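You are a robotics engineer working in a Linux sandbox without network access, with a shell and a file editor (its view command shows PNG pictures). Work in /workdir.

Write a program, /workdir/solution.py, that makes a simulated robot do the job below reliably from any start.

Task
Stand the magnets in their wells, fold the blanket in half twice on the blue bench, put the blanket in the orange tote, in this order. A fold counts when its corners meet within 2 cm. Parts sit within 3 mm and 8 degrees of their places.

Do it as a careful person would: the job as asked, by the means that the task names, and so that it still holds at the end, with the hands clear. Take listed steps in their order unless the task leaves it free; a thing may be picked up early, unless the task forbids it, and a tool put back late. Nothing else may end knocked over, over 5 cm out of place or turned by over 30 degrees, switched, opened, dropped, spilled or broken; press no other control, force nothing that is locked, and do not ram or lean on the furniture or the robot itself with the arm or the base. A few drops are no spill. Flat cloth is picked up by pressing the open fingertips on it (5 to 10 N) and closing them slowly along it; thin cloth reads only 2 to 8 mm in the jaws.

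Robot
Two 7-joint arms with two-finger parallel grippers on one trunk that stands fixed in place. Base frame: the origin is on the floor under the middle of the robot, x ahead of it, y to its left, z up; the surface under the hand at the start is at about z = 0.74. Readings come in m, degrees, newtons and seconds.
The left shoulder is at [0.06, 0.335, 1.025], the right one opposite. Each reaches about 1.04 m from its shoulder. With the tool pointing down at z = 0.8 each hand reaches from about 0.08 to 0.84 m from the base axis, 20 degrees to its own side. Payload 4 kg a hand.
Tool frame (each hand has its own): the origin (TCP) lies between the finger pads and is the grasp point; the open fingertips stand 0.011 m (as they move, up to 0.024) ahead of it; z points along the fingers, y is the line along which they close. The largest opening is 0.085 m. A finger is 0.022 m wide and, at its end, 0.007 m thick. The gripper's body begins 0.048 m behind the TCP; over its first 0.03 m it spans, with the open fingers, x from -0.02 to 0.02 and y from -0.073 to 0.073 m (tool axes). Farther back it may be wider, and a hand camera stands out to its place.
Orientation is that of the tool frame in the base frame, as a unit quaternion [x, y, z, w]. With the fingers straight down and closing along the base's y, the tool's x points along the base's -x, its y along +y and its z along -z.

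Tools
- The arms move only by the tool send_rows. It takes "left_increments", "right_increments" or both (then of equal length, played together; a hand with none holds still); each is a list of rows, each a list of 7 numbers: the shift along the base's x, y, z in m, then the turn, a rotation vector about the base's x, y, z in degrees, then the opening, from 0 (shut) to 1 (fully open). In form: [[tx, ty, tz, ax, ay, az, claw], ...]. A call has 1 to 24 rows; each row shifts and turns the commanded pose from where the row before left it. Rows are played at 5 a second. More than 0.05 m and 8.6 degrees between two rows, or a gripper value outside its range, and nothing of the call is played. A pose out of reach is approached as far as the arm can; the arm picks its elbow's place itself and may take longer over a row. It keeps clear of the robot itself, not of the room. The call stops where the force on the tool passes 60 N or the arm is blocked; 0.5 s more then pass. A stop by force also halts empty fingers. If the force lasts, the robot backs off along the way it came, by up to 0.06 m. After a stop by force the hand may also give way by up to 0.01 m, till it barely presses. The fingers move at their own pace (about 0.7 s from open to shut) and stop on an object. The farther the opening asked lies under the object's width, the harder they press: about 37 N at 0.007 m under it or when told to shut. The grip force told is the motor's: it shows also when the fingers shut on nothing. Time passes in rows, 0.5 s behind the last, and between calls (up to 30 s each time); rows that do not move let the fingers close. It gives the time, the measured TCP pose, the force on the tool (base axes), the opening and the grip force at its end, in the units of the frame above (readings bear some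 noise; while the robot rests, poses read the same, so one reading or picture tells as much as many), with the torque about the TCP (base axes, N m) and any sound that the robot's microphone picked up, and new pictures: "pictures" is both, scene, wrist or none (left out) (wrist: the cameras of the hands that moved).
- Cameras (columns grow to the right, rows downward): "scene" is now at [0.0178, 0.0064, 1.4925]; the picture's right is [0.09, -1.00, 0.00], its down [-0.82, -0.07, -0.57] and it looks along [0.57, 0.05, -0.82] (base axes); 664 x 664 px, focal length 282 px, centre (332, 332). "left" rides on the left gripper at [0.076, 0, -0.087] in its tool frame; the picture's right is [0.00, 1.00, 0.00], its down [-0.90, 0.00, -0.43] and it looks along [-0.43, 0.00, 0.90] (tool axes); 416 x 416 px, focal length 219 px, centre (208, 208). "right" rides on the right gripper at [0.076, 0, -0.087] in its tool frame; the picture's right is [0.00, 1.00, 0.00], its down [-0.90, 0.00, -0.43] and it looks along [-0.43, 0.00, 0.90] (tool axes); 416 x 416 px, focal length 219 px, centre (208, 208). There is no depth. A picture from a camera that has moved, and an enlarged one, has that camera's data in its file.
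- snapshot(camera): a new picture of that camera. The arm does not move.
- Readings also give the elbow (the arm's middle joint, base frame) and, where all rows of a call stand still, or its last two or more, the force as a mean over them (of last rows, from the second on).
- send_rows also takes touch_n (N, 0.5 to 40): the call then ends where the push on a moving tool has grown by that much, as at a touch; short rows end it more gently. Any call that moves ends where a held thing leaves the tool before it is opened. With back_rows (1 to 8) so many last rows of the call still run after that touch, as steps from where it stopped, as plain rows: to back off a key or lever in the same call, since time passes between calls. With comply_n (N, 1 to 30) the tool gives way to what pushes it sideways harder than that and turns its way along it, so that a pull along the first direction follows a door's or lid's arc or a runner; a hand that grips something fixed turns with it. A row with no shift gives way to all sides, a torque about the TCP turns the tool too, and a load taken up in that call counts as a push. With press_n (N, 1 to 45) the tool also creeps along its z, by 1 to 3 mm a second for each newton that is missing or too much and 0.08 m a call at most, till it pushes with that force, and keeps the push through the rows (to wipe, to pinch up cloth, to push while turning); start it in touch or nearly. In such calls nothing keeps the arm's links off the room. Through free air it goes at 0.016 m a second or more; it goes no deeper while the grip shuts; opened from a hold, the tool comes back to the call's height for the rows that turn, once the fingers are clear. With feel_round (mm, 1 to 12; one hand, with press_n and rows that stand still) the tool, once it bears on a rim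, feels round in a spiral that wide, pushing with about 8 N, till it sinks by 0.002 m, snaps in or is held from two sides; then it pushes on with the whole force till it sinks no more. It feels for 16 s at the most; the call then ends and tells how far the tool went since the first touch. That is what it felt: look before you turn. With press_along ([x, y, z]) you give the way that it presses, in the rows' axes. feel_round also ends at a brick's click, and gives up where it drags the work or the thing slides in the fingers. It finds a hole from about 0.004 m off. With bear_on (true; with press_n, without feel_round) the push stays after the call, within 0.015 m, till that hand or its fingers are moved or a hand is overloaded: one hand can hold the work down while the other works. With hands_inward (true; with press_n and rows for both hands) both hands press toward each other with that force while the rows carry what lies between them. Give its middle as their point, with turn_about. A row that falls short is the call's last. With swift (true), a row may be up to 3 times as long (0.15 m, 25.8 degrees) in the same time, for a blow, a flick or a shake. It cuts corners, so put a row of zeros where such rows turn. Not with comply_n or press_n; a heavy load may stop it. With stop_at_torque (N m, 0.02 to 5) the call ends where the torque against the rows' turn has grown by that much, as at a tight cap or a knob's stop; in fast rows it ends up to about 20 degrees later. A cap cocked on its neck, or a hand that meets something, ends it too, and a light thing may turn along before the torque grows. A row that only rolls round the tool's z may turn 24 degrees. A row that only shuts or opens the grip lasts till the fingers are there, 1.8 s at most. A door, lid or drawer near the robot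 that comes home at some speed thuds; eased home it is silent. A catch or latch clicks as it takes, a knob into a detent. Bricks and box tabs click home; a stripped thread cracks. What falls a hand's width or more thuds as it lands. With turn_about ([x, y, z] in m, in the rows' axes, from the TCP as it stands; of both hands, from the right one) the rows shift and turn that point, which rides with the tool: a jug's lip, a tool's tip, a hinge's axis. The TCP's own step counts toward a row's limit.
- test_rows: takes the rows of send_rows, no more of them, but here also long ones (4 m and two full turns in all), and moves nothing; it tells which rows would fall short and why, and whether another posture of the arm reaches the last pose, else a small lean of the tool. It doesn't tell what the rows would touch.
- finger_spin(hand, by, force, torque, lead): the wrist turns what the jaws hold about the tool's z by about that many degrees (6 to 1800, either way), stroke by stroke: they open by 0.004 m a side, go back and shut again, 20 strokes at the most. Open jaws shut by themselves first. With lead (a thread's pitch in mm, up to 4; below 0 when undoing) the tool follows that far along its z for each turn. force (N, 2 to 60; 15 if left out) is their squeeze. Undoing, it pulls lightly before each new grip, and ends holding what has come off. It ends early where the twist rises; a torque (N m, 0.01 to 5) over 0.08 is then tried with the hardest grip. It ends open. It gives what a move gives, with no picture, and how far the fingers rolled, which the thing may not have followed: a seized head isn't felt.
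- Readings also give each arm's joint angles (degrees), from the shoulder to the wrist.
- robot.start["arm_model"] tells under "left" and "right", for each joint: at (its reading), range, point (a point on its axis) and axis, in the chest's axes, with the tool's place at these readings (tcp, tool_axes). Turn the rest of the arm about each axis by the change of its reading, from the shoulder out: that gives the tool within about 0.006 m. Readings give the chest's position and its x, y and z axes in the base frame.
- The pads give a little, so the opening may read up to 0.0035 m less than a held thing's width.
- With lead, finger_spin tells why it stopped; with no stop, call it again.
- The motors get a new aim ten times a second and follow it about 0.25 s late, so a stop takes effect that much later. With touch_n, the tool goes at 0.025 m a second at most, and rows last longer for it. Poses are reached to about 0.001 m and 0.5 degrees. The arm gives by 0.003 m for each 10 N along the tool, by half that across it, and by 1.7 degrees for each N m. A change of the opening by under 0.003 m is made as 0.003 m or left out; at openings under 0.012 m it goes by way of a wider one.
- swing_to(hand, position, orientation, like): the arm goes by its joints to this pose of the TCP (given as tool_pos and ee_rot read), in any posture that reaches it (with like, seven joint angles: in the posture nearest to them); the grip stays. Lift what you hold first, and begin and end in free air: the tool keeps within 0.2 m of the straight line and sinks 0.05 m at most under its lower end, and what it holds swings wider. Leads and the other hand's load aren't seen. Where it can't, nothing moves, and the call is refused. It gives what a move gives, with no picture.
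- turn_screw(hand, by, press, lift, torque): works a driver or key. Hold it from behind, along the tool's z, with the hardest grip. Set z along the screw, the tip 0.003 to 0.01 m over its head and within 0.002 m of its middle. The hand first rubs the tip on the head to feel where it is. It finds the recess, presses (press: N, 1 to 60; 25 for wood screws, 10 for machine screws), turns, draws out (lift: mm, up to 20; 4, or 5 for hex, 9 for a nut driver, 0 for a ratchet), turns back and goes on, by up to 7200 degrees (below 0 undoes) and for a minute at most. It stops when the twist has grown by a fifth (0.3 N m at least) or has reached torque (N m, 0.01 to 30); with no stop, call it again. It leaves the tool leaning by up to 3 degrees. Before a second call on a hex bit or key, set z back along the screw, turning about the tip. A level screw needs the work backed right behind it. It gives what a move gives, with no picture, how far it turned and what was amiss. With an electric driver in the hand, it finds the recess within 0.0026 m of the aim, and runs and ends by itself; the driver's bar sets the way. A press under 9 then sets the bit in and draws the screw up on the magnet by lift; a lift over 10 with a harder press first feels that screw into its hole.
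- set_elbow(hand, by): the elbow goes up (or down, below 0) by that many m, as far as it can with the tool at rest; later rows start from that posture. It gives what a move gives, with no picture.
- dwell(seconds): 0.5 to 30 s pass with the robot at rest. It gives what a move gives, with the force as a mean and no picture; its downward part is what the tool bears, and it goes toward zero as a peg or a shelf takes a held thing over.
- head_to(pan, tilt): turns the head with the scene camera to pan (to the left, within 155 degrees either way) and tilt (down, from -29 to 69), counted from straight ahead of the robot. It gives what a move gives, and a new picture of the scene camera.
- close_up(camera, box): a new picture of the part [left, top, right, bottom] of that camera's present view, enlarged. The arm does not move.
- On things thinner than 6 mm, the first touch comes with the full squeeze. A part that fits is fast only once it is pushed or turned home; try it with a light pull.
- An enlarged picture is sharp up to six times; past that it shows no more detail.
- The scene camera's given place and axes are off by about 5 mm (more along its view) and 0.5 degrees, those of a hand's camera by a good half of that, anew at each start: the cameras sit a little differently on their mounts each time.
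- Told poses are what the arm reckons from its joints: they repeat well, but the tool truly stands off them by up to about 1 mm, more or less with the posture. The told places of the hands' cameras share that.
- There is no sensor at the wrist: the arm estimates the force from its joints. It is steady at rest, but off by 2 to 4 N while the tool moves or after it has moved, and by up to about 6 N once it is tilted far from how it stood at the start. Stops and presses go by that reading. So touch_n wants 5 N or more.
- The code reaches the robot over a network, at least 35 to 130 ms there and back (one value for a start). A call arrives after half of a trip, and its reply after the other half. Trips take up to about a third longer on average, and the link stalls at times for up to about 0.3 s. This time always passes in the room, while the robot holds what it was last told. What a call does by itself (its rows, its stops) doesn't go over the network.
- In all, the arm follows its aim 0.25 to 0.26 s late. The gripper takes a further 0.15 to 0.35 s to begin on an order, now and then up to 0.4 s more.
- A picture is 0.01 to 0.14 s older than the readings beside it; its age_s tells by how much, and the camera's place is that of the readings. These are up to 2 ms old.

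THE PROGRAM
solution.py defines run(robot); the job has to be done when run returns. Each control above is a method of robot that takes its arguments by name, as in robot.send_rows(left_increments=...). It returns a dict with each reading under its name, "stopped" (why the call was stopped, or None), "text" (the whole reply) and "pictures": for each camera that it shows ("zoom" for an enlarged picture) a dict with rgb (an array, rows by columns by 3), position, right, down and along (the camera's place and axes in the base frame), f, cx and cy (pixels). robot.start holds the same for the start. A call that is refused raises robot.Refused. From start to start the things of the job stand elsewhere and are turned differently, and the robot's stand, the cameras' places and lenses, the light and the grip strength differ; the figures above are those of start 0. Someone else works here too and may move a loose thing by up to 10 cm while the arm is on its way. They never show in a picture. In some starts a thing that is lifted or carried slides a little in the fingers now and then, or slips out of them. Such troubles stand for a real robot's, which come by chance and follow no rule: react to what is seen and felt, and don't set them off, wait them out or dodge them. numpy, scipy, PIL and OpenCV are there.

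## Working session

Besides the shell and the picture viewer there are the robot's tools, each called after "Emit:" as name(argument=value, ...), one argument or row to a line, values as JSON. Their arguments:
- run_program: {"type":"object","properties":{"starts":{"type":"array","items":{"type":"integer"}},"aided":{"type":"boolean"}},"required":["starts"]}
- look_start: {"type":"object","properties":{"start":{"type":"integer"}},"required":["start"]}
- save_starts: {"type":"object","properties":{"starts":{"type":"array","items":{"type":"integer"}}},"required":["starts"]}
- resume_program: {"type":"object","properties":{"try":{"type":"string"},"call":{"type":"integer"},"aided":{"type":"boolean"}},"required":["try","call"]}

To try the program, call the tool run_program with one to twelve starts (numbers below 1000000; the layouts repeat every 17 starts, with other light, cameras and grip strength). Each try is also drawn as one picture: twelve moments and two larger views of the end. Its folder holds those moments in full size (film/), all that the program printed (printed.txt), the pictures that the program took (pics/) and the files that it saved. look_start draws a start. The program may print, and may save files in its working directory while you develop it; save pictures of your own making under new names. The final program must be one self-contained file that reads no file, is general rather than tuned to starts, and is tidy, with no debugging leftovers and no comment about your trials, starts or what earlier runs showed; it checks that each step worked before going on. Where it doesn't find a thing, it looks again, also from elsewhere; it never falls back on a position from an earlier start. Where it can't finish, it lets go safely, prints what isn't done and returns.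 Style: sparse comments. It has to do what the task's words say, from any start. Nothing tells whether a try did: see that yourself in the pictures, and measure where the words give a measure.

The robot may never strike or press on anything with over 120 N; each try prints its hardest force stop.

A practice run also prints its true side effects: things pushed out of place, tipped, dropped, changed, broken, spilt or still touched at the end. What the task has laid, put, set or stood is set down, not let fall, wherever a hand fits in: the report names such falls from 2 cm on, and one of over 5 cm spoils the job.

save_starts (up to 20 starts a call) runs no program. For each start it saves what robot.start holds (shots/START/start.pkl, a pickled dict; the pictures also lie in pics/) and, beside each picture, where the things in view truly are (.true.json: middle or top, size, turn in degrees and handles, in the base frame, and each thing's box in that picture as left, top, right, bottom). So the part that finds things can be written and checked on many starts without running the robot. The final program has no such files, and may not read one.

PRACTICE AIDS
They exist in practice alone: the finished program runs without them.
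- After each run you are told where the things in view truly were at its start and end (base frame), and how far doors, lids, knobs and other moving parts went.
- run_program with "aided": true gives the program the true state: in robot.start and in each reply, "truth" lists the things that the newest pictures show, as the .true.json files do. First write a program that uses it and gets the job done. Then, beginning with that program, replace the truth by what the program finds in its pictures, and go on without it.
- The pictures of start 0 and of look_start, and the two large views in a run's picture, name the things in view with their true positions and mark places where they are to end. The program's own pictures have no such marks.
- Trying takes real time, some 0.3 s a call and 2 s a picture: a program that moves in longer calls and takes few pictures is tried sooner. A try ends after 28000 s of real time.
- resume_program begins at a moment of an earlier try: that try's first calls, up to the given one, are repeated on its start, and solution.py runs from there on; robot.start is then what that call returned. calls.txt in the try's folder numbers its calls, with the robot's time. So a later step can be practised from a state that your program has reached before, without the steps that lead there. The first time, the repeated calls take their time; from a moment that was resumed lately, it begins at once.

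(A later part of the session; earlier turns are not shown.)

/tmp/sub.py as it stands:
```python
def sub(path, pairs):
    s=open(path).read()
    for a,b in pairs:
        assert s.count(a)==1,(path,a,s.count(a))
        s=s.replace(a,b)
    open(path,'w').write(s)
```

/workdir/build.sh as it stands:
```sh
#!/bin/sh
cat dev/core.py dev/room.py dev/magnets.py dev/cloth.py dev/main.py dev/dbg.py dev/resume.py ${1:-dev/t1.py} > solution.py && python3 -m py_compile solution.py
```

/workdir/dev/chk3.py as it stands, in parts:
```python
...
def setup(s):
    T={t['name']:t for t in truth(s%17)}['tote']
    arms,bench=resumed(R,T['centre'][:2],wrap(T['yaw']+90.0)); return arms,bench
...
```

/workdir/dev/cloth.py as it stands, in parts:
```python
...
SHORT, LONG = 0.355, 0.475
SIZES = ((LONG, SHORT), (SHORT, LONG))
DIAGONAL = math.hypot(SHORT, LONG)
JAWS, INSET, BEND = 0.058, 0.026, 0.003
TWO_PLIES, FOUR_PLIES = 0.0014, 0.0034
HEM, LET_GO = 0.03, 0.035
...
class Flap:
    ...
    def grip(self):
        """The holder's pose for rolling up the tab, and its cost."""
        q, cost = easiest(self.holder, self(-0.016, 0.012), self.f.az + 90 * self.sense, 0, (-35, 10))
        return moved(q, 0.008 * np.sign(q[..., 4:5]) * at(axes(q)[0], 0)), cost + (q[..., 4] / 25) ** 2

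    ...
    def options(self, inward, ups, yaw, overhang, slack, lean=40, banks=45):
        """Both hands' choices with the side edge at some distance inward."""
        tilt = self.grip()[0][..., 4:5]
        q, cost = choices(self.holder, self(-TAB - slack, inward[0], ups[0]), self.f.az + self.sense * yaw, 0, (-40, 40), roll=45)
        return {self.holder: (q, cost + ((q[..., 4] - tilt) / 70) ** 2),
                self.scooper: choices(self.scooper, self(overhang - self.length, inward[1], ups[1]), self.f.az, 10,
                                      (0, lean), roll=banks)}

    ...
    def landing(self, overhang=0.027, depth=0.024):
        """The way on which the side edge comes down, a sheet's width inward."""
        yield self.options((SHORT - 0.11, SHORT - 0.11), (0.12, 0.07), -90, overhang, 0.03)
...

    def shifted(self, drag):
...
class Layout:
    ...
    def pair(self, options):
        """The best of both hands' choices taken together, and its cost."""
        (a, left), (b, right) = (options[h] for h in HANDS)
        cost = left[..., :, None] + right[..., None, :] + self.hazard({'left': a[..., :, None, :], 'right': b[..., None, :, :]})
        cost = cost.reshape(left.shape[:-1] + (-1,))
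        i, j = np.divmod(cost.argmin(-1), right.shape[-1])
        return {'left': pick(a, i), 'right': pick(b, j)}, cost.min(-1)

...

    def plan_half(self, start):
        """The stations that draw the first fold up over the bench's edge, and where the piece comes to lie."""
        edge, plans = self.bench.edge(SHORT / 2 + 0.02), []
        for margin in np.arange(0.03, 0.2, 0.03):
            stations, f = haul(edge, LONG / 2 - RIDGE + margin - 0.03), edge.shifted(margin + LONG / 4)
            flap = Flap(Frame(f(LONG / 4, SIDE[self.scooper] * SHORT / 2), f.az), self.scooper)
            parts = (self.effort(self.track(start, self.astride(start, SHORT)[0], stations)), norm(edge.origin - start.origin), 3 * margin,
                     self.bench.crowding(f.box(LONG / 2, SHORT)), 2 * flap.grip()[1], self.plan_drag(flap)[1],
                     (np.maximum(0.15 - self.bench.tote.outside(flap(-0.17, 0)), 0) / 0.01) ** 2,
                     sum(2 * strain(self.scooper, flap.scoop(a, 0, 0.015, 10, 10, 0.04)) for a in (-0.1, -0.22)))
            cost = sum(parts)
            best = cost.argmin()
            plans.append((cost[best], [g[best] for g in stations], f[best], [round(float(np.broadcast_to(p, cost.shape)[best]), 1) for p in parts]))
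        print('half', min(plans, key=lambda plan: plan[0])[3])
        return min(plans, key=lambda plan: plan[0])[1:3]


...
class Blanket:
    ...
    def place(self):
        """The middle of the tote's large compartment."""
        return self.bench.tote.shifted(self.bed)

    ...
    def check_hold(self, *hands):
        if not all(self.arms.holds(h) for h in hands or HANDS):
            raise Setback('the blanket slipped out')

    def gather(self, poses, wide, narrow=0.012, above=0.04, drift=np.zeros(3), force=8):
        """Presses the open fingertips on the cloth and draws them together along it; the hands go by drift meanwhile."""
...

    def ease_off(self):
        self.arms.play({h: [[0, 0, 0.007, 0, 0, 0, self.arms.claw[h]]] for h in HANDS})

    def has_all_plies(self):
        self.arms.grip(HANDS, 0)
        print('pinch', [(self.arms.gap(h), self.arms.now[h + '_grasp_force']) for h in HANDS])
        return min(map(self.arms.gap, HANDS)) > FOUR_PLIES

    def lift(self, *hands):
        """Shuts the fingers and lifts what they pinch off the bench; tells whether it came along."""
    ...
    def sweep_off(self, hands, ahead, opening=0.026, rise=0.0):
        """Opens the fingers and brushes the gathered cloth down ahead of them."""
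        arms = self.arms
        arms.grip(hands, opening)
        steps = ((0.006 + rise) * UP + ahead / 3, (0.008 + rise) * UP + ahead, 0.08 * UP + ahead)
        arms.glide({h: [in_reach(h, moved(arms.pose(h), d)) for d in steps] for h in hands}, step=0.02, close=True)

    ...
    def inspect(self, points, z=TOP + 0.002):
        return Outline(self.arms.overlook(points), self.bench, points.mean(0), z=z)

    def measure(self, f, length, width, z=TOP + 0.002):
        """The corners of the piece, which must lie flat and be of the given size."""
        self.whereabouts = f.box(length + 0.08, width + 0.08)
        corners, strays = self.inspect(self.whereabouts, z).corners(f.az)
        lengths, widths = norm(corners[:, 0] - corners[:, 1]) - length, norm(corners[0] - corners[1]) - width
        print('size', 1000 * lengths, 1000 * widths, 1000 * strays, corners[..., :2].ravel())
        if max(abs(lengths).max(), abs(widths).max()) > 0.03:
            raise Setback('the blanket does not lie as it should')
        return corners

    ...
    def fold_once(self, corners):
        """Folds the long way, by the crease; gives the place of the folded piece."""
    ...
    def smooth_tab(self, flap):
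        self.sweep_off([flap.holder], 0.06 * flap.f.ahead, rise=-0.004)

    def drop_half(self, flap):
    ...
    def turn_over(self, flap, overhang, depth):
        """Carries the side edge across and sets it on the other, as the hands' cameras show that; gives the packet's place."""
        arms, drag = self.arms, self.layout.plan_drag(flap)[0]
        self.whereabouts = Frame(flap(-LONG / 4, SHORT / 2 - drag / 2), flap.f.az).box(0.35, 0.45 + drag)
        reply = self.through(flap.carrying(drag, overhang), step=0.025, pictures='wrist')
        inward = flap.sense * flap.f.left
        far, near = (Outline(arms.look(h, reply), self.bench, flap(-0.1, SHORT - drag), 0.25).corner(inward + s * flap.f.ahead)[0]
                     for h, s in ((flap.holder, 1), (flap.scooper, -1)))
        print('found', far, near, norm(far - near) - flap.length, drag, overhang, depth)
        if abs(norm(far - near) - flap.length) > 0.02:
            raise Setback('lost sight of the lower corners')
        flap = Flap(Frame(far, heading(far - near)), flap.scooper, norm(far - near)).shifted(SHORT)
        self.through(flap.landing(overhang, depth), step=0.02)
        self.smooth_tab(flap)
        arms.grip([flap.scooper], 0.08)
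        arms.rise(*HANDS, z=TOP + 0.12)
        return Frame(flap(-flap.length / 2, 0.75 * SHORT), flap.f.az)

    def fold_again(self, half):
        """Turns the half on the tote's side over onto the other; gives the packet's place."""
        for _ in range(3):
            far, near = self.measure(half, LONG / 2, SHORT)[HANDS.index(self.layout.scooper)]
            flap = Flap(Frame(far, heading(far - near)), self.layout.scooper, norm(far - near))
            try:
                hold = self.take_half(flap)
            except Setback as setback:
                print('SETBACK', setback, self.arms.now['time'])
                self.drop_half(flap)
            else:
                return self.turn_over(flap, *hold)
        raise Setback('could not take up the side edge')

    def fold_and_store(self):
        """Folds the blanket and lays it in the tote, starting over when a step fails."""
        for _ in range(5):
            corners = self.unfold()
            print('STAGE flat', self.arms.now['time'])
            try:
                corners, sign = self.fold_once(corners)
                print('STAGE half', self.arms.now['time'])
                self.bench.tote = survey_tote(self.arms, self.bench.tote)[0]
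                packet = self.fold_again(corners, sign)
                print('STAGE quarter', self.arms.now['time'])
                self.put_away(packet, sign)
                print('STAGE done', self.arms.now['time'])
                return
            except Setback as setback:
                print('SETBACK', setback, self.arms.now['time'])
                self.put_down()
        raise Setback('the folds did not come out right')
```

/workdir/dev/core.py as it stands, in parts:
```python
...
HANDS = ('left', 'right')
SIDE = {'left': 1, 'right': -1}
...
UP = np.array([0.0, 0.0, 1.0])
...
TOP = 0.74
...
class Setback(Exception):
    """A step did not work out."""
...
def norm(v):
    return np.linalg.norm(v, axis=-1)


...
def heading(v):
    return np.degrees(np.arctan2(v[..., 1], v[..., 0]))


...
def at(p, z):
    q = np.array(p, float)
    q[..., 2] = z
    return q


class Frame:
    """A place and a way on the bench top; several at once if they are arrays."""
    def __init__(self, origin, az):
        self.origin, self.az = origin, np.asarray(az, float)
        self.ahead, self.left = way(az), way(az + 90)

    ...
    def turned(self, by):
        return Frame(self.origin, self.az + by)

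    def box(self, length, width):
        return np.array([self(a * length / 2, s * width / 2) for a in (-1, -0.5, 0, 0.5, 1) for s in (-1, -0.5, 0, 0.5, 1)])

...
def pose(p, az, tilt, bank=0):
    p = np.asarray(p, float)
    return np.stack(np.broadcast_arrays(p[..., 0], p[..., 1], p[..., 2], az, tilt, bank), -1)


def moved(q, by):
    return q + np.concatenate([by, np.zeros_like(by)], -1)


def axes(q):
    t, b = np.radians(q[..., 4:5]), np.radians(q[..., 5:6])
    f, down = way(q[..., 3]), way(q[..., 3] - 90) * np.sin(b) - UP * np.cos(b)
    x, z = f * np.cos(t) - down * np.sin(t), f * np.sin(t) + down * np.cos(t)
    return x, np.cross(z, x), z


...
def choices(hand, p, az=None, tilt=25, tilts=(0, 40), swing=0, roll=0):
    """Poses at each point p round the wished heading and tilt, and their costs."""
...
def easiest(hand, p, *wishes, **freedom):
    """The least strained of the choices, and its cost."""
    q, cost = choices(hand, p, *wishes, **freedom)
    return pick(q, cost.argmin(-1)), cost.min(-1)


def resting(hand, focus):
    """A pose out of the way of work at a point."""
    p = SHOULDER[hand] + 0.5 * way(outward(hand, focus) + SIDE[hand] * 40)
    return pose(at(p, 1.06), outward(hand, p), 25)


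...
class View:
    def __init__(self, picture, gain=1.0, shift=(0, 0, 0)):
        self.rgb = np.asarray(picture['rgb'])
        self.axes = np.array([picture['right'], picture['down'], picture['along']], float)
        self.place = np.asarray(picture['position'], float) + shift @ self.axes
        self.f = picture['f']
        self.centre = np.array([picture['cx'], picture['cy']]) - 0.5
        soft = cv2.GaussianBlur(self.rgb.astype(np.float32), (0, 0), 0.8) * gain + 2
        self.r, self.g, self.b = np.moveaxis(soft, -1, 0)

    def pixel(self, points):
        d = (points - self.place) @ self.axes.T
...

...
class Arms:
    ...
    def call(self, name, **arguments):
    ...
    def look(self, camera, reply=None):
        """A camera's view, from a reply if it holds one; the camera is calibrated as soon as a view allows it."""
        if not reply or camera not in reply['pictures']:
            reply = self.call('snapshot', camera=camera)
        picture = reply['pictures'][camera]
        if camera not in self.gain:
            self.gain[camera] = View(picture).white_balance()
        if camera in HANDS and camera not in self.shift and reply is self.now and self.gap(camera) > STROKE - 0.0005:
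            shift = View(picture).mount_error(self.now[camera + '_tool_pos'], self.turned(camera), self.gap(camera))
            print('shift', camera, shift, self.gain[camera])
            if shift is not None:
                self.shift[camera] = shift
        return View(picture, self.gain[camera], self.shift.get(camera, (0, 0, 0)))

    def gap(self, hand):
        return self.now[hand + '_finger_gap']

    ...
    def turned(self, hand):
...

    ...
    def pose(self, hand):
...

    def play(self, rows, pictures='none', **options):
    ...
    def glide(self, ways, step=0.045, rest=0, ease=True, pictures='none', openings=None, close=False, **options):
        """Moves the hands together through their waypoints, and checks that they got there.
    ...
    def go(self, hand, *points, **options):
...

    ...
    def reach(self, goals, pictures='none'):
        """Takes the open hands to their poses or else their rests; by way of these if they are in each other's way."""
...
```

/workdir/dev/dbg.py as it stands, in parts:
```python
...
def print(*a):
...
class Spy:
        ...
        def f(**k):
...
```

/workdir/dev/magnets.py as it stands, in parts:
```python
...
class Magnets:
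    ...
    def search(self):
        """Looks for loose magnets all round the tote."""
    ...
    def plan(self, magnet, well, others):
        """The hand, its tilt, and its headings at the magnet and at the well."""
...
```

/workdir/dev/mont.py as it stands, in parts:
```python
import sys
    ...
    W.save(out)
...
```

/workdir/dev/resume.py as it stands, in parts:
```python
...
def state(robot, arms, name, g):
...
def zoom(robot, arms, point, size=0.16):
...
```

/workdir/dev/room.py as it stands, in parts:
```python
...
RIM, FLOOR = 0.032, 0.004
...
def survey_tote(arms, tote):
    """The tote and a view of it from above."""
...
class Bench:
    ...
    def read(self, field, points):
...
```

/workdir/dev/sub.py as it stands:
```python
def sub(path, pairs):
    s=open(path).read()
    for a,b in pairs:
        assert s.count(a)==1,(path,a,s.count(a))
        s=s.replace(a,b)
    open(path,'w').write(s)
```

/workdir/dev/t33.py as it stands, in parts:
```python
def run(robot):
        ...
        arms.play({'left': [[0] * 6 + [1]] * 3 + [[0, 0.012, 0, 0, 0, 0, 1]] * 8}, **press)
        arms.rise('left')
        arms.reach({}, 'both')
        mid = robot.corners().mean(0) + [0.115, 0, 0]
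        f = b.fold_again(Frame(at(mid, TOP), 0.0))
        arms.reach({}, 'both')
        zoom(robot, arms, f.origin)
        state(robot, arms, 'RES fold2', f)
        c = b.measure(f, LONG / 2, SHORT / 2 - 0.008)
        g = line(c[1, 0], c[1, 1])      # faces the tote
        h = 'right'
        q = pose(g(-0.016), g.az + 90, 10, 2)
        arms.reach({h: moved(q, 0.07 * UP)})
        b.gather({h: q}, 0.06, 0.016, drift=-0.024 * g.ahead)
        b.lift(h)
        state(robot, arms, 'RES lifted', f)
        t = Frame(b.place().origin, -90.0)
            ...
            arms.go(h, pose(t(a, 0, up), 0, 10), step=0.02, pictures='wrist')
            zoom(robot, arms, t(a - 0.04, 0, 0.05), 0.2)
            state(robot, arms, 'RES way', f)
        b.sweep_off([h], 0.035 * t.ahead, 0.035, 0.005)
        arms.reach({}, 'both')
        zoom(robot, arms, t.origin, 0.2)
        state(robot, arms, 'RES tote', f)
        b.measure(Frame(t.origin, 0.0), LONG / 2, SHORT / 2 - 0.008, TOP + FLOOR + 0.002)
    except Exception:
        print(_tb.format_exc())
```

```bash
cd /workdir && cat > /tmp/e.py <<'E'
exec(open('dev/sub.py').read())
sub('dev/cloth.py',[
("""        yield self.options((SHORT - 0.045, SHORT - 0.04 - depth), (0.05, 0.045), -90, overhang, 0.025, 20, 15)
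        yield self.options((SHORT - 0.012, SHORT - 0.015 - depth), (0.016, 0.016), -90, overhang - 0.003, 0.015, 10, 0)
""","""        yield self.options((SHORT - 0.045, SHORT - 0.035 - depth), (0.05, 0.04), -90, overhang, 0.025, 20, 15)
        yield self.options((SHORT - 0.012, SHORT + 0.002 - depth), (0.013, 0.008), -90, overhang - 0.001, 0.012, 10, 0)
"""),
("""        self.sweep_off([flap.holder], 0.06 * flap.f.ahead, rise=-0.004)
""","""        self.sweep_off([flap.holder], 0.06 * flap.f.ahead, 0.009, -0.007)
"""),
("""        arms.grip([flap.scooper], 0.08)
""","""        arms.go(flap.scooper, moved(arms.pose(flap.scooper), 0.028 * inward), step=0.005, openings={flap.scooper: 0.06}, close=True)
"""),
("""    def fold_and_store(self):
""","""    def check_packet(self, f, z=TOP + 0.002):
        \"\"\"The corners of the twice folded blanket, which must meet.\"\"\"
        corners = self.measure(f, LONG / 2, PACKET, z)
        return corners

    def put_away(self, packet):
        \"\"\"Rolls up the middle of the last crease, and draws the packet by it over the tote's rim.\"\"\"
        arms, hand = self.arms, self.layout.scooper
        self.bench.tote = survey_tote(arms, self.bench.tote)[0]
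        far, near = self.check_packet(packet)[HANDS.index(hand)]
        edge, bed = Frame((far + near) / 2, heading(far - near)), self.place()
        bed = Frame(bed(0.005, 0, FLOOR), bed.az)

        def grips(f, *places, **freedom):
            return [easiest(hand, f(0, SIDE[hand] * out, up), f.az, 10, **freedom)[0] for out, up in places]

        q, = grips(edge, (-0.016, 0), tilts=(0, 35))
        q = moved(q, 0.008 * np.sign(q[4]) * at(axes(q)[0], 0)) - [0, 0, 0, 0, 0, 2 * SIDE[hand]]
        arms.reach({hand: moved(q, 0.07 * UP)})
        self.gather({hand: q}, 0.06, 0.016, drift=-0.024 * SIDE[hand] * edge.left)
        if not self.lift(hand):
            raise Setback('could not pick up the folded blanket')
        tilts = (int(q[4]), int(q[4]) + 10)
        arms.go(hand, *grips(edge, (-0.05, 0.06), (-0.04, 0.1), tilts=tilts),
                *grips(bed, (-0.14, 0.1), (-0.05, 0.1), (0.025, 0.08), (0.05, 0.045), (0.054, 0.016), tilts=tilts), step=0.02)
        self.check_hold(hand)
        self.sweep_off([hand], 0.03 * SIDE[hand] * bed.left, 0.03, 0.003)
        self.check_packet(bed, TOP + FLOOR + 0.002)

    def fold_and_store(self):
"""),
("""                corners, sign = self.fold_once(corners)
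                print('STAGE half', self.arms.now['time'])
                self.bench.tote = survey_tote(self.arms, self.bench.tote)[0]
                packet = self.fold_again(corners, sign)
                print('STAGE quarter', self.arms.now['time'])
                self.put_away(packet, sign)
""","""                half = self.fold_once(corners)
                print('STAGE half', self.arms.now['time'])
                packet = self.fold_again(half)
                print('STAGE quarter', self.arms.now['time'])
                self.put_away(packet)
"""),
("""DIAGONAL = math.hypot(SHORT, LONG)
""","""DIAGONAL, PACKET = math.hypot(SHORT, LONG), SHORT / 2 - 0.0035
"""),
("""    def ease_off(self):
        self.arms.play({h: [[0, 0, 0.007, 0, 0, 0, self.arms.claw[h]]] for h in HANDS})

    def has_all_plies(self):
        self.arms.grip(HANDS, 0)
        print('pinch', [(self.arms.gap(h), self.arms.now[h + '_grasp_force']) for h in HANDS])
        return min(map(self.arms.gap, HANDS)) > FOUR_PLIES

""",""),
("TWO_PLIES, FOUR_PLIES = 0.0014, 0.0034","TWO_PLIES = 0.0014"),
])
s=open('dev/t33.py').read()
a=s.index("        c = b.measure(f, LONG / 2, SHORT / 2 - 0.008)"); b=s.index("    except Exception")
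s=s[:a]+"""        b.put_away(f)
        arms.reach({}, 'both')
        zoom(robot, arms, b.place().origin, 0.2)
        state(robot, arms, 'RES tote', f)
"""+s[b:]
open('dev/t33.py','w').write(s)
E
python3 /tmp/e.py; ./build.sh dev/t33.py
```

```text
(no output)
```

Emit:
resume_program(
  try="068_start53",
  call=62,
  aided=true,
)

```text
start 53: the program ran to its end; ended at 292 s after 43 calls; force stops 0; side effects: none; picture: runs/078_start53/film.png
truly, at the start (base frame, m): magnet middle [0.494, -0.23, 0.757], turned -92.0 degrees; magnet middle [0.55, -0.253, 0.757], turned 2.0 degrees; magnet middle [0.622, -0.236, 0.757], turned -80.0 degrees; magnet middle [0.886, -0.148, 0.757], turned -121.0 degrees; magnet middle [0.778, -0.253, 0.757], turned -119.0 degrees; blanket middle [0.64, 0.321, 0.765], its own corners [[0.501, 0.353, 0.741], [0.606, 0.287, 0.741], [0.72, 0.382, 0.741], [0.679, 0.27, 0.756]], 19% lying open; blue bench top [0.725, 0.434, 0.74], turned 90.0 degrees; orange tote top [0.648, -0.065, 0.744], turned -90.0 degrees; small wire spool middle [0.55, -0.428, 0.769], turned -90.0 degrees; tote middle [0.62, -0.065, 0.756], turned -90.0 degrees; spool washer middle [0.66, -0.385, 0.745], turned -90.0 degrees; brake disc middle [0.66, -0.46, 0.745], turned -90.0 degrees
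truly, at the end (base frame, m): magnet middle [0.494, -0.23, 0.757], turned -92.0 degrees; magnet middle [0.55, -0.253, 0.757], turned 2.0 degrees; magnet middle [0.622, -0.236, 0.757], turned -80.0 degrees; magnet middle [0.886, -0.148, 0.757], turned -121.0 degrees; magnet middle [0.778, -0.253, 0.757], turned -119.0 degrees; blanket middle [0.653, -0.061, 0.75], its own corners [[0.551, 0.047, 0.756], [0.549, 0.009, 0.751], [0.559, 0.037, 0.756], [0.548, 0.037, 0.748]], 27% lying open; blue bench top [0.725, 0.434, 0.74], turned 90.0 degrees; orange tote top [0.648, -0.065, 0.744], turned -90.0 degrees; fire grate middle [0.48, 0.7, 0.752], turned 0.0 degrees; small wire spool middle [0.55, -0.428, 0.769], turned -90.0 degrees; spool washer middle [0.66, -0.385, 0.745], turned -90.0 degrees; flue top middle [0.6, 0.697, 0.75], turned -90.0 degrees; brake disc middle [0.66, -0.46, 0.745], turned -90.0 degrees; tote middle [0.62, -0.065, 0.756], turned -90.0 degrees; firebrick liner middle [0.74, 0.674, 0.803], turned -90.0 degrees; firebrick liner middle [0.74, 0.726, 0.803], turned -90.0 degrees
```

```bash
cd /workdir && grep '^##' runs/078_start53/log.txt | grep -v 'room\|shift\|cloth' | cut -c1-220 | tail -28; grep -A12 'through<turn_over' runs/078_start53/log.txt | tail -14 | cut -c1-250;  python3 dev/mont.py v/a.png 2 700 $(ls runs/078_start53/pics/*zoom.png | tail -2) $(ls runs/078_start53/pics/*_left.png runs/078_start53/pics/*_right.png | sort | tail -4 | head -2)
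```

```text
## rough [(476.4, 'left', 7.5), (1.4, 'right', 0.0)]
## size [-4.6217 -5.8321] [-0.4049  3.3247] [2.3761 0.8107 0.74   0.6418] [0.6753 0.5585 0.4425 0.565  0.6646 0.2041 0.4329 0.2068]
##      TRUE [356, 7, 354, 10, 363, 347] [[448, 571, 1], [434, 215, 1], [433, 208, 1], [443, 562, 1]] top 0.753
## pinch [(0.0115, 8.6)]
##      TRUE [355, 6, 352, 10, 361, 346] [[451, 566, 1], [437, 211, 1], [436, 205, 1], [445, 557, 1]] top 0.764
## lifted [(0.0037, 29.8)]
## pinch 0.0037 0.0028 [0.4542 0.2289 0.7538]
##      TRUE [348, 8, 346, 10, 355, 339] [[457, 562, 1], [429, 215, 25], [430, 209, 31], [452, 553, 1]] top 0.858
## follow [0.0037, 0.0028]
##      TRUE [171, 9, 167, 9, 174, 163] [[442, 300, 1], [424, 151, 85], [423, 153, 94], [438, 291, 1]] top 0.898
## found [0.6704 0.3171 0.74  ] [0.442  0.2981 0.74  ] -0.002479219670791538 0.27 0.0225 0.025
##      TRUE [171, 9, 167, 9, 174, 163] [[442, 300, 1], [424, 151, 85], [423, 153, 94], [438, 291, 1]] top 0.898
## follow [0.0032, 0.0028]
##      TRUE [55, 8, 51, 9, 58, 48] [[2, 26, -16], [-2, -22, 12], [1, -20, 20], [-2, 17, -16]] top 0.777
## RES fold2 [[3, 11, -4], [-2, -15, 1], [2, 2, 5], [-3, 2, -3]] worst 27 mid [443, 315, 745] [0.0851, 0.0851] 0.763 0.26
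## tote [ 0.6186 -0.0653  0.74  ] 0.11114039272069931 0.34445855021476746 0.22798576951026917 True
## size [-3.7979 -0.1969] [ 3.2333 14.8295] [0.8859 1.0586 1.5    2.0738] [0.6739 0.3211 0.4402 0.3211 0.674  0.1439 0.437  0.1323]
##      TRUE [26, 17, 9, 10, 12, 17] [[2, 11, -4], [-1, -15, 1], [2, 2, 5], [-3, 2, -3]] top 0.763
## pinch [(0.0156, 9.9)]
##      TRUE [29, 21, 9, 9, 12, 20] [[2, 12, -4], [-2, -17, 1], [3, 3, 5], [-2, 3, -3]] top 0.778
## lifted [(0.0039, 3.9)]
## size [ -1.1776 -11.7318] [ 9.4092 22.8441] [0.9129 0.8283 2.1328 6.7472] [ 0.7792  0.0218  0.545   0.0537  0.7563 -0.1602  0.5312 -0.1427]
##      TRUE [38, 30, 13, 13, 12, 28] [[-1, 14, 3], [-3, -24, -2], [7, 4, 3], [-4, 4, -5]] top 0.78
## RES tote [[0, 15, 3], [-5, -23, -2], [8, 4, 3], [-3, 5, -5]] worst 38 mid [552, 32, 753] [0.0851, 0.0851] 0.78 0.27
## room 0.036348404608980076
[22] send_rows through<turn_over<fold_again t=246.5 real=315  | l [0.6156 0.3002 0.7527] F[-1.0, -1.5, -0.4] gap 0.0032 g29.2 q[-17  66 -34  59  20  76  74] | r [0.4665 0.2783 0.7526] F[-0.3, -1.6, 5.8] gap 0.0028 g29.6 q[ 61  70   5  36   4  68 -56]
     c [[0.443, 0.323, 0.741], [0.439, 0.275, 0.769], [0.442, 0.277, 0.777], [0.439, 0.314, 0.741]] open 0.26 top 0.777
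## follow [0.0032, 0.0028]
##      TRUE [55, 8, 51, 9, 58, 48] [[2, 26, -16], [-2, -22, 12], [1, -20, 20], [-2, 17, -16]] top 0.777
[23] send_rows grip<sweep_off<smooth_tab<turn_over<fold_again t=247.7 real=325  | l [0.6157 0.3002 0.7531] F[-0.9, -1.3, -0.1] gap 0.0087 g0.4 q[-17  66 -34  59  20  76  74]
## room -0.004031347863360277
[24] send_rows sweep_off<smooth_tab<turn_over<fold_again t=250.2 real=345  | l [0.6667 0.3051 0.8336] F[2.2, -2.5, -1.7] gap 0.0087 g0.0 q[-12  68 -34  35  18  95  78]
     c [[0.444, 0.323, 0.741], [0.44, 0.275, 0.769], [0.445, 0.277, 0.777], [0.44, 0.314, 0.741]] open 0.26 top 0.777
## room 0.0040245852841578195
[25] send_rows turn_over<fold_again t=253.1 real=363  | r [0.4659 0.3051 0.7466] F[-0.2, 0.6, -0.4] gap 0.06 g0.1 q[ 62  77   5  21   3  76 -57]
     c [[0.445, 0.326, 0.741], [0.442, 0.3, 0.746], [0.445, 0.317, 0.75], [0.44, 0.317, 0.742]] open 0.26 top 0.763
## room -0.01746346921415494
[26] send_rows rise<turn_over<fold_again t=254.8 real=367  | l [0.6625 0.3048 0.8598] F[0.4, -1.1, -3.4] gap 0.0087 g0.1 q[-12  66 -34  35  18  98  77] | r [0.4446 0.2671 0.8608] F[1.0, 1.0, -0.1] gap 0.0605 g0.1 q[ 62  60   5  38   4  76 -56]
```

View /workdir/v/a.png

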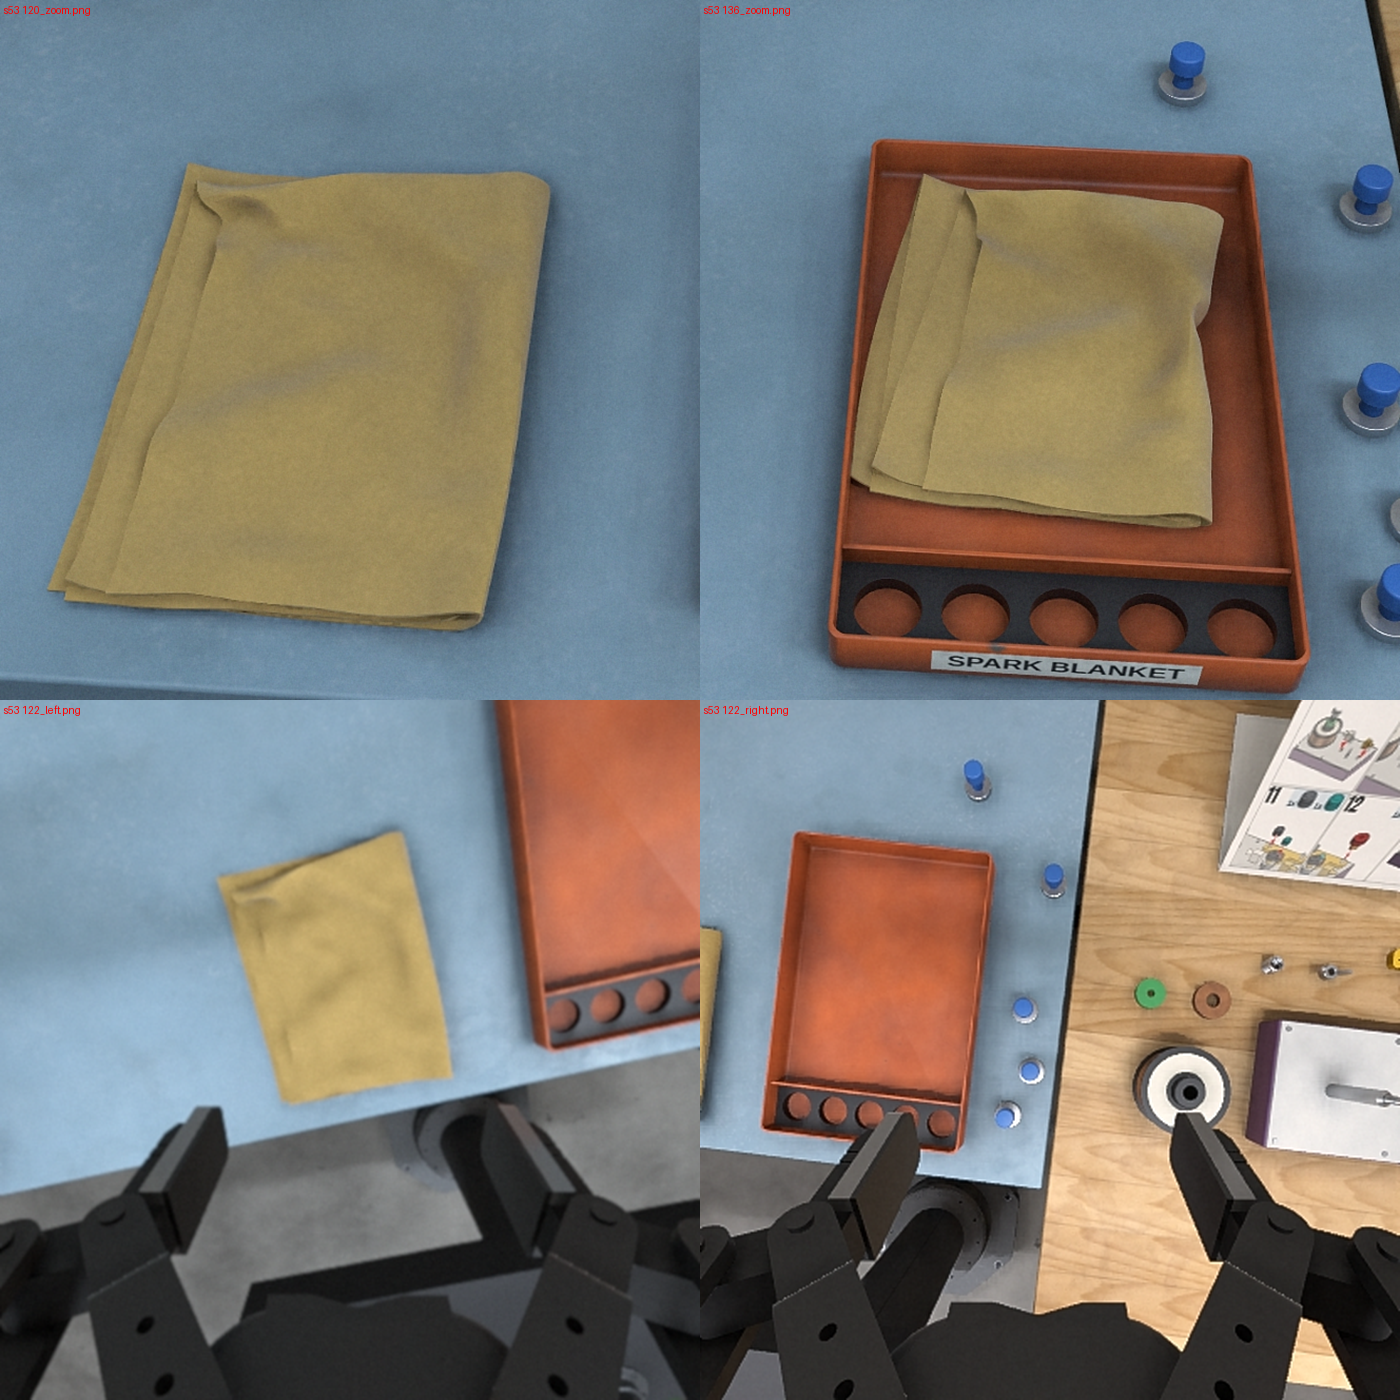

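```bash
cd /workdir && cat > dev/skew.py <<'E'
import sys,re,glob,ast,numpy as np
np.set_printoptions(precision=1,suppress=True,linewidth=200)
for d in sorted([g for a in sys.argv[1:] for g in glob.glob(f'runs/{a}_*')]):
    try: L=[l for l in open(d+'/log.txt') if l.startswith('##')]
    except: continue
    for i,l in enumerate(L[:-2]):
        if l.startswith('## size') and 'TRUE' in L[i+1]:
            arr=[np.array(x.replace(',',' ').split(),float) for x in re.findall(r'\[([^\]]*)\]',l)]
            if len(arr)<5: continue
            t=np.array(ast.literal_eval(re.search(r'\] (\[\[.*\]\])',L[i+1]).group(1)),float)
            dd=ast.literal_eval(re.search(r'TRUE (\[[^\]]*\])',L[i+1]).group(1))
            if 'STAGE flat' not in L[i+2]: continue
            c=arr[-1].reshape(2,2,2)
            e=t[1]-t[0]+t[2]-t[3]; f=t[3]-t[0]+t[2]-t[1]; face=np.sign(np.cross(e,f)[2])
            tsk=np.degrees(np.arcsin(e@f/np.linalg.norm(e)/np.linalg.norm(f)))
            long=(c[:,1]-c[:,0]).mean(0); long/=np.linalg.norm(long); left=np.array([-long[1],long[0]])
            sk=[np.degrees(np.arctan(((c[0,k]-c[1,k])@long)/((c[0,k]-c[1,k])@left))) for k in (0,1)]
            print(d[5:],'face %+d'%face,'true %.2f'%tsk,'measured*face (sure, other)',np.round(np.array(sk)*face,2).tolist(),arr[0],dd)
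E
python3 dev/skew.py 06? 05?
```

```text
067_start39 face -1 true 0.37 measured*face (sure, other) [-1.81, 1.23] [-14.1   4.4] [342, 468, 355, 458, 581, 578]
067_start43 face +1 true 1.57 measured*face (sure, other) [-0.71, 0.27] [-6.4 -0.4] [340, 467, 353, 474, 592, 576]
067_start46 face -1 true 5.22 measured*face (sure, other) [-1.71, -5.21] [  1.9 -19. ] [352, 472, 341, 434, 595, 545]
067_start48 face -1 true 0.47 measured*face (sure, other) [-0.79, -0.54] [-6.2 -4.7] [351, 471, 354, 467, 589, 584]
068_start53 face -1 true 0.47 measured*face (sure, other) [-0.34, -0.61] [-4.5 -6.1] [354, 473, 351, 469, 591, 586]
068_start56 face -1 true 1.26 measured*face (sure, other) [-0.15, -3.63] [  4.3 -17.1] [344, 469, 352, 467, 589, 577]
068_start58 face +1 true 0.46 measured*face (sure, other) [0.36, -0.08] [-6.8 -9.4] [347, 461, 352, 471, 584, 580]
068_start60 face +1 true 0.21 measured*face (sure, other) [0.29, -0.18] [-2.5  0.4] [348, 471, 350, 473, 588, 586]
068_start63 face -1 true 1.09 measured*face (sure, other) [-1.72, 0.24] [-12.9  -0.8] [350, 460, 346, 473, 587, 577]
068_start65 face -1 true -0.71 measured*face (sure, other) [0.03, 0.11] [-7.5 -8. ] [346, 471, 353, 466, 581, 588]
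068_start65 face -1 true -0.71 measured*face (sure, other) [0.07, -0.13] [-8.2 -7. ] [346, 471, 353, 466, 581, 588]
068_start65 face -1 true -0.71 measured*face (sure, other) [-0.11, 0.01] [-7.3 -8.1] [346, 471, 353, 466, 581, 588]
068_start65 face -1 true -0.71 measured*face (sure, other) [-0.01, -0.07] [-8.  -7.6] [346, 471, 353, 466, 581, 588]
068_start65 face -1 true -0.71 measured*face (sure, other) [-0.08, 0.01] [-7.9 -8.3] [346, 471, 353, 466, 581, 588]
068_start65 face -1 true -0.71 measured*face (sure, other) [0.13, -0.08] [-8.4 -7. ] [346, 471, 353, 466, 581, 588]
068_start65 face -1 true -0.71 measured*face (sure, other) [-0.11, -0.03] [-8.  -8.4] [346, 471, 353, 466, 581, 588]
068_start65 face -1 true -0.71 measured*face (sure, other) [0.08, -0.06] [-8.  -7.1] [346, 471, 353, 466, 581, 588]
068_start65 face -1 true -0.71 measured*face (sure, other) [-0.18, 0.01] [-7.3 -8.5] [346, 471, 353, 466, 581, 588]
068_start66 face -1 true 1.12 measured*face (sure, other) [0.15, -4.2] [  4.  -22.4] [339, 469, 354, 470, 589, 578]
```

```bash
cd /workdir && cat > /tmp/e.py <<'E'
exec(open('dev/sub.py').read())
sub('dev/cloth.py',[
("""        yield self.options((SHORT - 0.045, SHORT - 0.035 - depth), (0.05, 0.04), -90, overhang, 0.025, 20, 15)
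        yield self.options((SHORT - 0.012, SHORT + 0.002 - depth), (0.013, 0.008), -90, overhang - 0.001, 0.012, 10, 0)
""","""        yield self.options((SHORT - 0.03, SHORT - 0.025 - depth), (0.04, 0.032), -90, overhang, 0.025, 20, 15)
        for backs, ups in (((0.012, 0.007), (0.025, 0.02)), ((0.008, 0.006), (0.013, 0.012))):
            yield self.options((SHORT - backs[0], SHORT - backs[1] - depth), ups, -90, overhang - 0.001, 0.012, 10, 0)
"""),
("""    def plan_half(self, start):
""","""    def plan_storing(self, crease, bed, hands):
        \"\"\"The grips on the packet's crease and the way over the tote's rim, as poses of the hands; and the cost.

        Both frames face the way that the packet is drawn. The first of two hands takes the crease's left end.
        \"\"\"
        sides = dict(zip(hands, (len(hands) - 1) * (LONG / 4 - INSET) * np.array([1, -1])))
        high = 0.065 if len(hands) > 1 else 0.08

        def best(options):
            return self.pair({h: options.get(h) or (resting(h, self.bench.middle)[None], np.zeros(1)) for h in HANDS})

        grips, cost = best({h: [np.concatenate(c) for c in choices(
            h, np.tile(crease(-0.016, side), (2, 1)), crease.az + np.array([90, -90]), 5, (-20, 35))] for h, side in sides.items()})
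        track = []
        for f, ahead, up in ((crease, -0.044, 0.04), (crease, -0.035, high), (bed, -0.14, high), (bed, -0.05, high),
                             (bed, 0.03, high - 0.015), (bed, 0.052, 0.03), (bed, 0.056, 0.015)):
            poses, more = best({h: choices(h, f(ahead, side, up), grips[h][3] + f.az - crease.az, grips[h][4], (-20, 40), roll=30)
                                for h, side in sides.items()})
            track.append(poses)
            cost += more / 2
        print('storing', hands, cost, [grips[h][3:] for h in hands], [track[-1][h][3:] for h in hands])
        return cost + 4 * (2 - len(hands)), {h: grips[h] for h in hands}, {h: [poses[h] for poses in track] for h in hands}

    def plan_half(self, start):
"""),
])
s=open('dev/cloth.py').read()
a=s.index('    def put_away(self'); b=s.index('    def fold_and_store')
s=s[:a]+'''    def put_away(self, packet):
        """Rolls up the last crease, and draws the packet by it over the tote's rim."""
        arms, side = self.arms, self.layout.scooper
        self.bench.tote = survey_tote(arms, self.bench.tote)[0]
        far, near = self.check_packet(packet)[HANDS.index(side)]
        bed = Frame(self.place()(0.003, 0, FLOOR), self.place().az)
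        crease, across = (f.turned(90 * SIDE[side]) for f in (Frame((far + near) / 2, heading(far - near)), bed))
        _, grips, ways = min((self.layout.plan_storing(crease, across, hands) for hands in (HANDS, HANDS[::-1], [side])),
                             key=lambda plan: plan[0])
        for q in grips.values():
            q[5] = -2 * axes(q)[1] @ crease.ahead
        arms.reach({h: moved(q, 0.07 * UP) for h, q in grips.items()})
        self.gather(grips, 0.06, 0.016, drift=-0.024 * crease.ahead)
        if not self.lift(*grips):
            raise Setback('could not pick up the folded blanket')
        arms.glide(ways, step=0.02, close=True)
        print('follow', [arms.gap(h) for h in HANDS])
        self.check_hold(*grips)
        self.sweep_off(list(grips), 0.032 * across.ahead, 0.012, -0.004)
        self.check_packet(bed, TOP + FLOOR + 0.002)

'''+s[b:]
s=s.replace("""        corners, strays = self.inspect(self.whereabouts, z).corners(f.az)
""","""        outline = self.inspect(self.whereabouts, z)
        corners, strays = outline.corners(f.az)
        self.outline = outline
""")
s=s.replace("""        corners = self.measure(f, LONG / 2, PACKET, z)
        return corners
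""","""        corners = self.measure(f, LONG / 2, PACKET, z)
        self.arms.enlarge(self.outline.view, Frame(corners[0, 1] + 0.03 * f.ahead - 0.015 * f.left, f.az).box(0.1, 0.07))
        return corners
""")
s=s.replace("""            far, near = self.measure(half, LONG / 2, SHORT)[HANDS.index(self.layout.scooper)]
""","""            corners = self.measure(half, LONG / 2, SHORT)
            for p in corners[:, 1]:
                self.arms.enlarge(self.outline.view, Frame(p + 0.04 * half.ahead, half.az).box(0.1, 0.05))
            far, near = corners[HANDS.index(self.layout.scooper)]
""")
open('dev/cloth.py','w').write(s)
sub('dev/core.py',[
("""        return View(picture, self.gain[camera], self.shift.get(camera, (0, 0, 0)))
""","""        return View(picture, self.gain[camera], self.shift.get(camera, (0, 0, 0)), camera)

    def enlarge(self, view, points):
        \"\"\"The part of the camera's present view that shows some points.\"\"\"
        px, size = view.pixel(points), len(view.rgb)
        half = np.clip(np.ptp(px, axis=0).max() / 2, size / 12, size / 4)
        middle = np.clip((px.min(0) + px.max(0)) / 2, half, size - half)
        reply = self.call('close_up', camera=view.camera, box=[int(a) for a in (*(middle - half), *(middle + half))])
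        return View(reply['pictures']['zoom'], self.gain[view.camera], self.shift.get(view.camera, (0, 0, 0)))
"""),
("""    def __init__(self, picture, gain=1.0, shift=(0, 0, 0)):
        self.rgb = np.asarray(picture['rgb'])
""","""    def __init__(self, picture, gain=1.0, shift=(0, 0, 0), camera=None):
        self.rgb, self.camera = np.asarray(picture['rgb']), camera
"""),
])
E
python3 /tmp/e.py; cat > dev/chk6.py <<'E'
exec(open('/workdir/dev/chk3.py').read().split("if __name__")[0])
for s,u,v in ((2,-.06,.19),(3,-.06,.28),(14,-.06,.31),(15,-.06,.38),(5,-.03,.39),(1,0,.37),(7,-.03,.44),(9,.03,.45)):
    arms,bench=setup(s); b=Blanket(arms,bench,0.0275); L=b.layout; tote=bench.tote
    print(s)
    for hands in (HANDS,HANDS[::-1],['right']): L.plan_storing(Frame(tote(u,v),tote.az-90),Frame(tote(0.03,0,FLOOR),tote.az-90),hands)
E
python3 dev/chk6.py | grep -v rough; ./build.sh dev/t33.py
```

```text
2
storing ('left', 'right') 1.0013455285116208 [array([0., 5., 0.]), array([ 0., 15.,  0.])] [array([ 0., 20., 30.]), array([ 0., 20.,  0.])]
storing ('right', 'left') 1.8145253293247328 [array([ 0., 15.,  0.]), array([ 0., 20.,  0.])] [array([ 0., 20.,  0.]), array([ 0., 40.,  0.])]
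storing ['right'] 0.04134003098930692 [array([ 0., 15.,  0.])] [array([ 0., 10.,  0.])]
3
storing ('left', 'right') 1.693400725193747 [array([0., 5., 0.]), array([ 0., 15.,  0.])] [array([ 0., 30., 30.]), array([  0.,  20., -15.])]
storing ('right', 'left') 1.503739968930152 [array([ 0., 15.,  0.]), array([ 0., 20.,  0.])] [array([ 0., 20.,  0.]), array([ 0., 40.,  0.])]
storing ['right'] 0.029323481152886077 [array([ 0., 15.,  0.])] [array([ 0., 10.,  0.])]
14
storing ('left', 'right') 2.2958725617989844 [array([0., 5., 0.]), array([ 0., 15.,  0.])] [array([ 0., 30., 30.]), array([  0.,  20., -15.])]
storing ('right', 'left') 1.2161868739121093 [array([ 0., 15.,  0.]), array([ 0., 20.,  0.])] [array([ 0., 10.,  0.]), array([ 0., 30., 15.])]
storing ['right'] 0.01953125 [array([ 0., 10.,  0.])] [array([ 0., 10.,  0.])]
15
storing ('left', 'right') 3.6565971633543777 [array([0., 5., 0.]), array([ 0., 15.,  0.])] [array([ 0., 40., 30.]), array([  0.,  20., -15.])]
storing ('right', 'left') 1.6871650808196705 [array([ 0., 15.,  0.]), array([ 0., 20.,  0.])] [array([ 0., 10.,  0.]), array([ 0., 40., 15.])]
storing ['right'] 0.029323481152886067 [array([ 0., 15.,  0.])] [array([ 0., 10.,  0.])]
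5
storing ('left', 'right') 2.3339553170996075 [array([0., 5., 0.]), array([ 0., 15.,  0.])] [array([ 0., 30., 30.]), array([  0.,  10., -15.])]
storing ('right', 'left') 1.5292387586058012 [array([ 0., 15.,  0.]), array([ 0., 20.,  0.])] [array([ 0., 10.,  0.]), array([ 0., 30., 15.])]
storing ['right'] 0.026836849670770487 [array([ 0., 10.,  0.])] [array([ 0., 10.,  0.])]
1
storing ('left', 'right') 1.8166476410884447 [array([0., 0., 0.]), array([ 0., 10.,  0.])] [array([ 0., 30., 30.]), array([  0.,  10., -15.])]
storing ('right', 'left') 0.8772489518187977 [array([ 0., 10.,  0.]), array([ 0., 15.,  0.])] [array([ 0., 10.,  0.]), array([ 0., 20., 15.])]
storing ['right'] 0.016256009325687763 [array([0., 5., 0.])] [array([0., 0., 0.])]
7
storing ('left', 'right') 189.16038717954706 [array([0., 0., 0.]), array([ 0., 10.,  0.])] [array([ 0., 40., 30.]), array([  0.,  20., -15.])]
storing ('right', 'left') 27.923691551260195 [array([0., 0., 0.]), array([ 0., 10.,  0.])] [array([ 0., 10.,  0.]), array([ 0., 30., 30.])]
storing ['right'] 0.013671875 [array([0., 5., 0.])] [array([0., 0., 0.])]
9
storing ('left', 'right') 286.1041464905487 [array([0., 5., 0.]), array([ 0., 15.,  0.])] [array([ 0., 40., 30.]), array([  0.,  20., -15.])]
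storing ('right', 'left') 89.33230403318774 [array([0., 0., 0.]), array([ 0., 10.,  0.])] [array([ 0., 20.,  0.]), array([ 0., 30., 30.])]
storing ['right'] 0.013671875 [array([0., 5., 0.])] [array([0., 0., 0.])]
```

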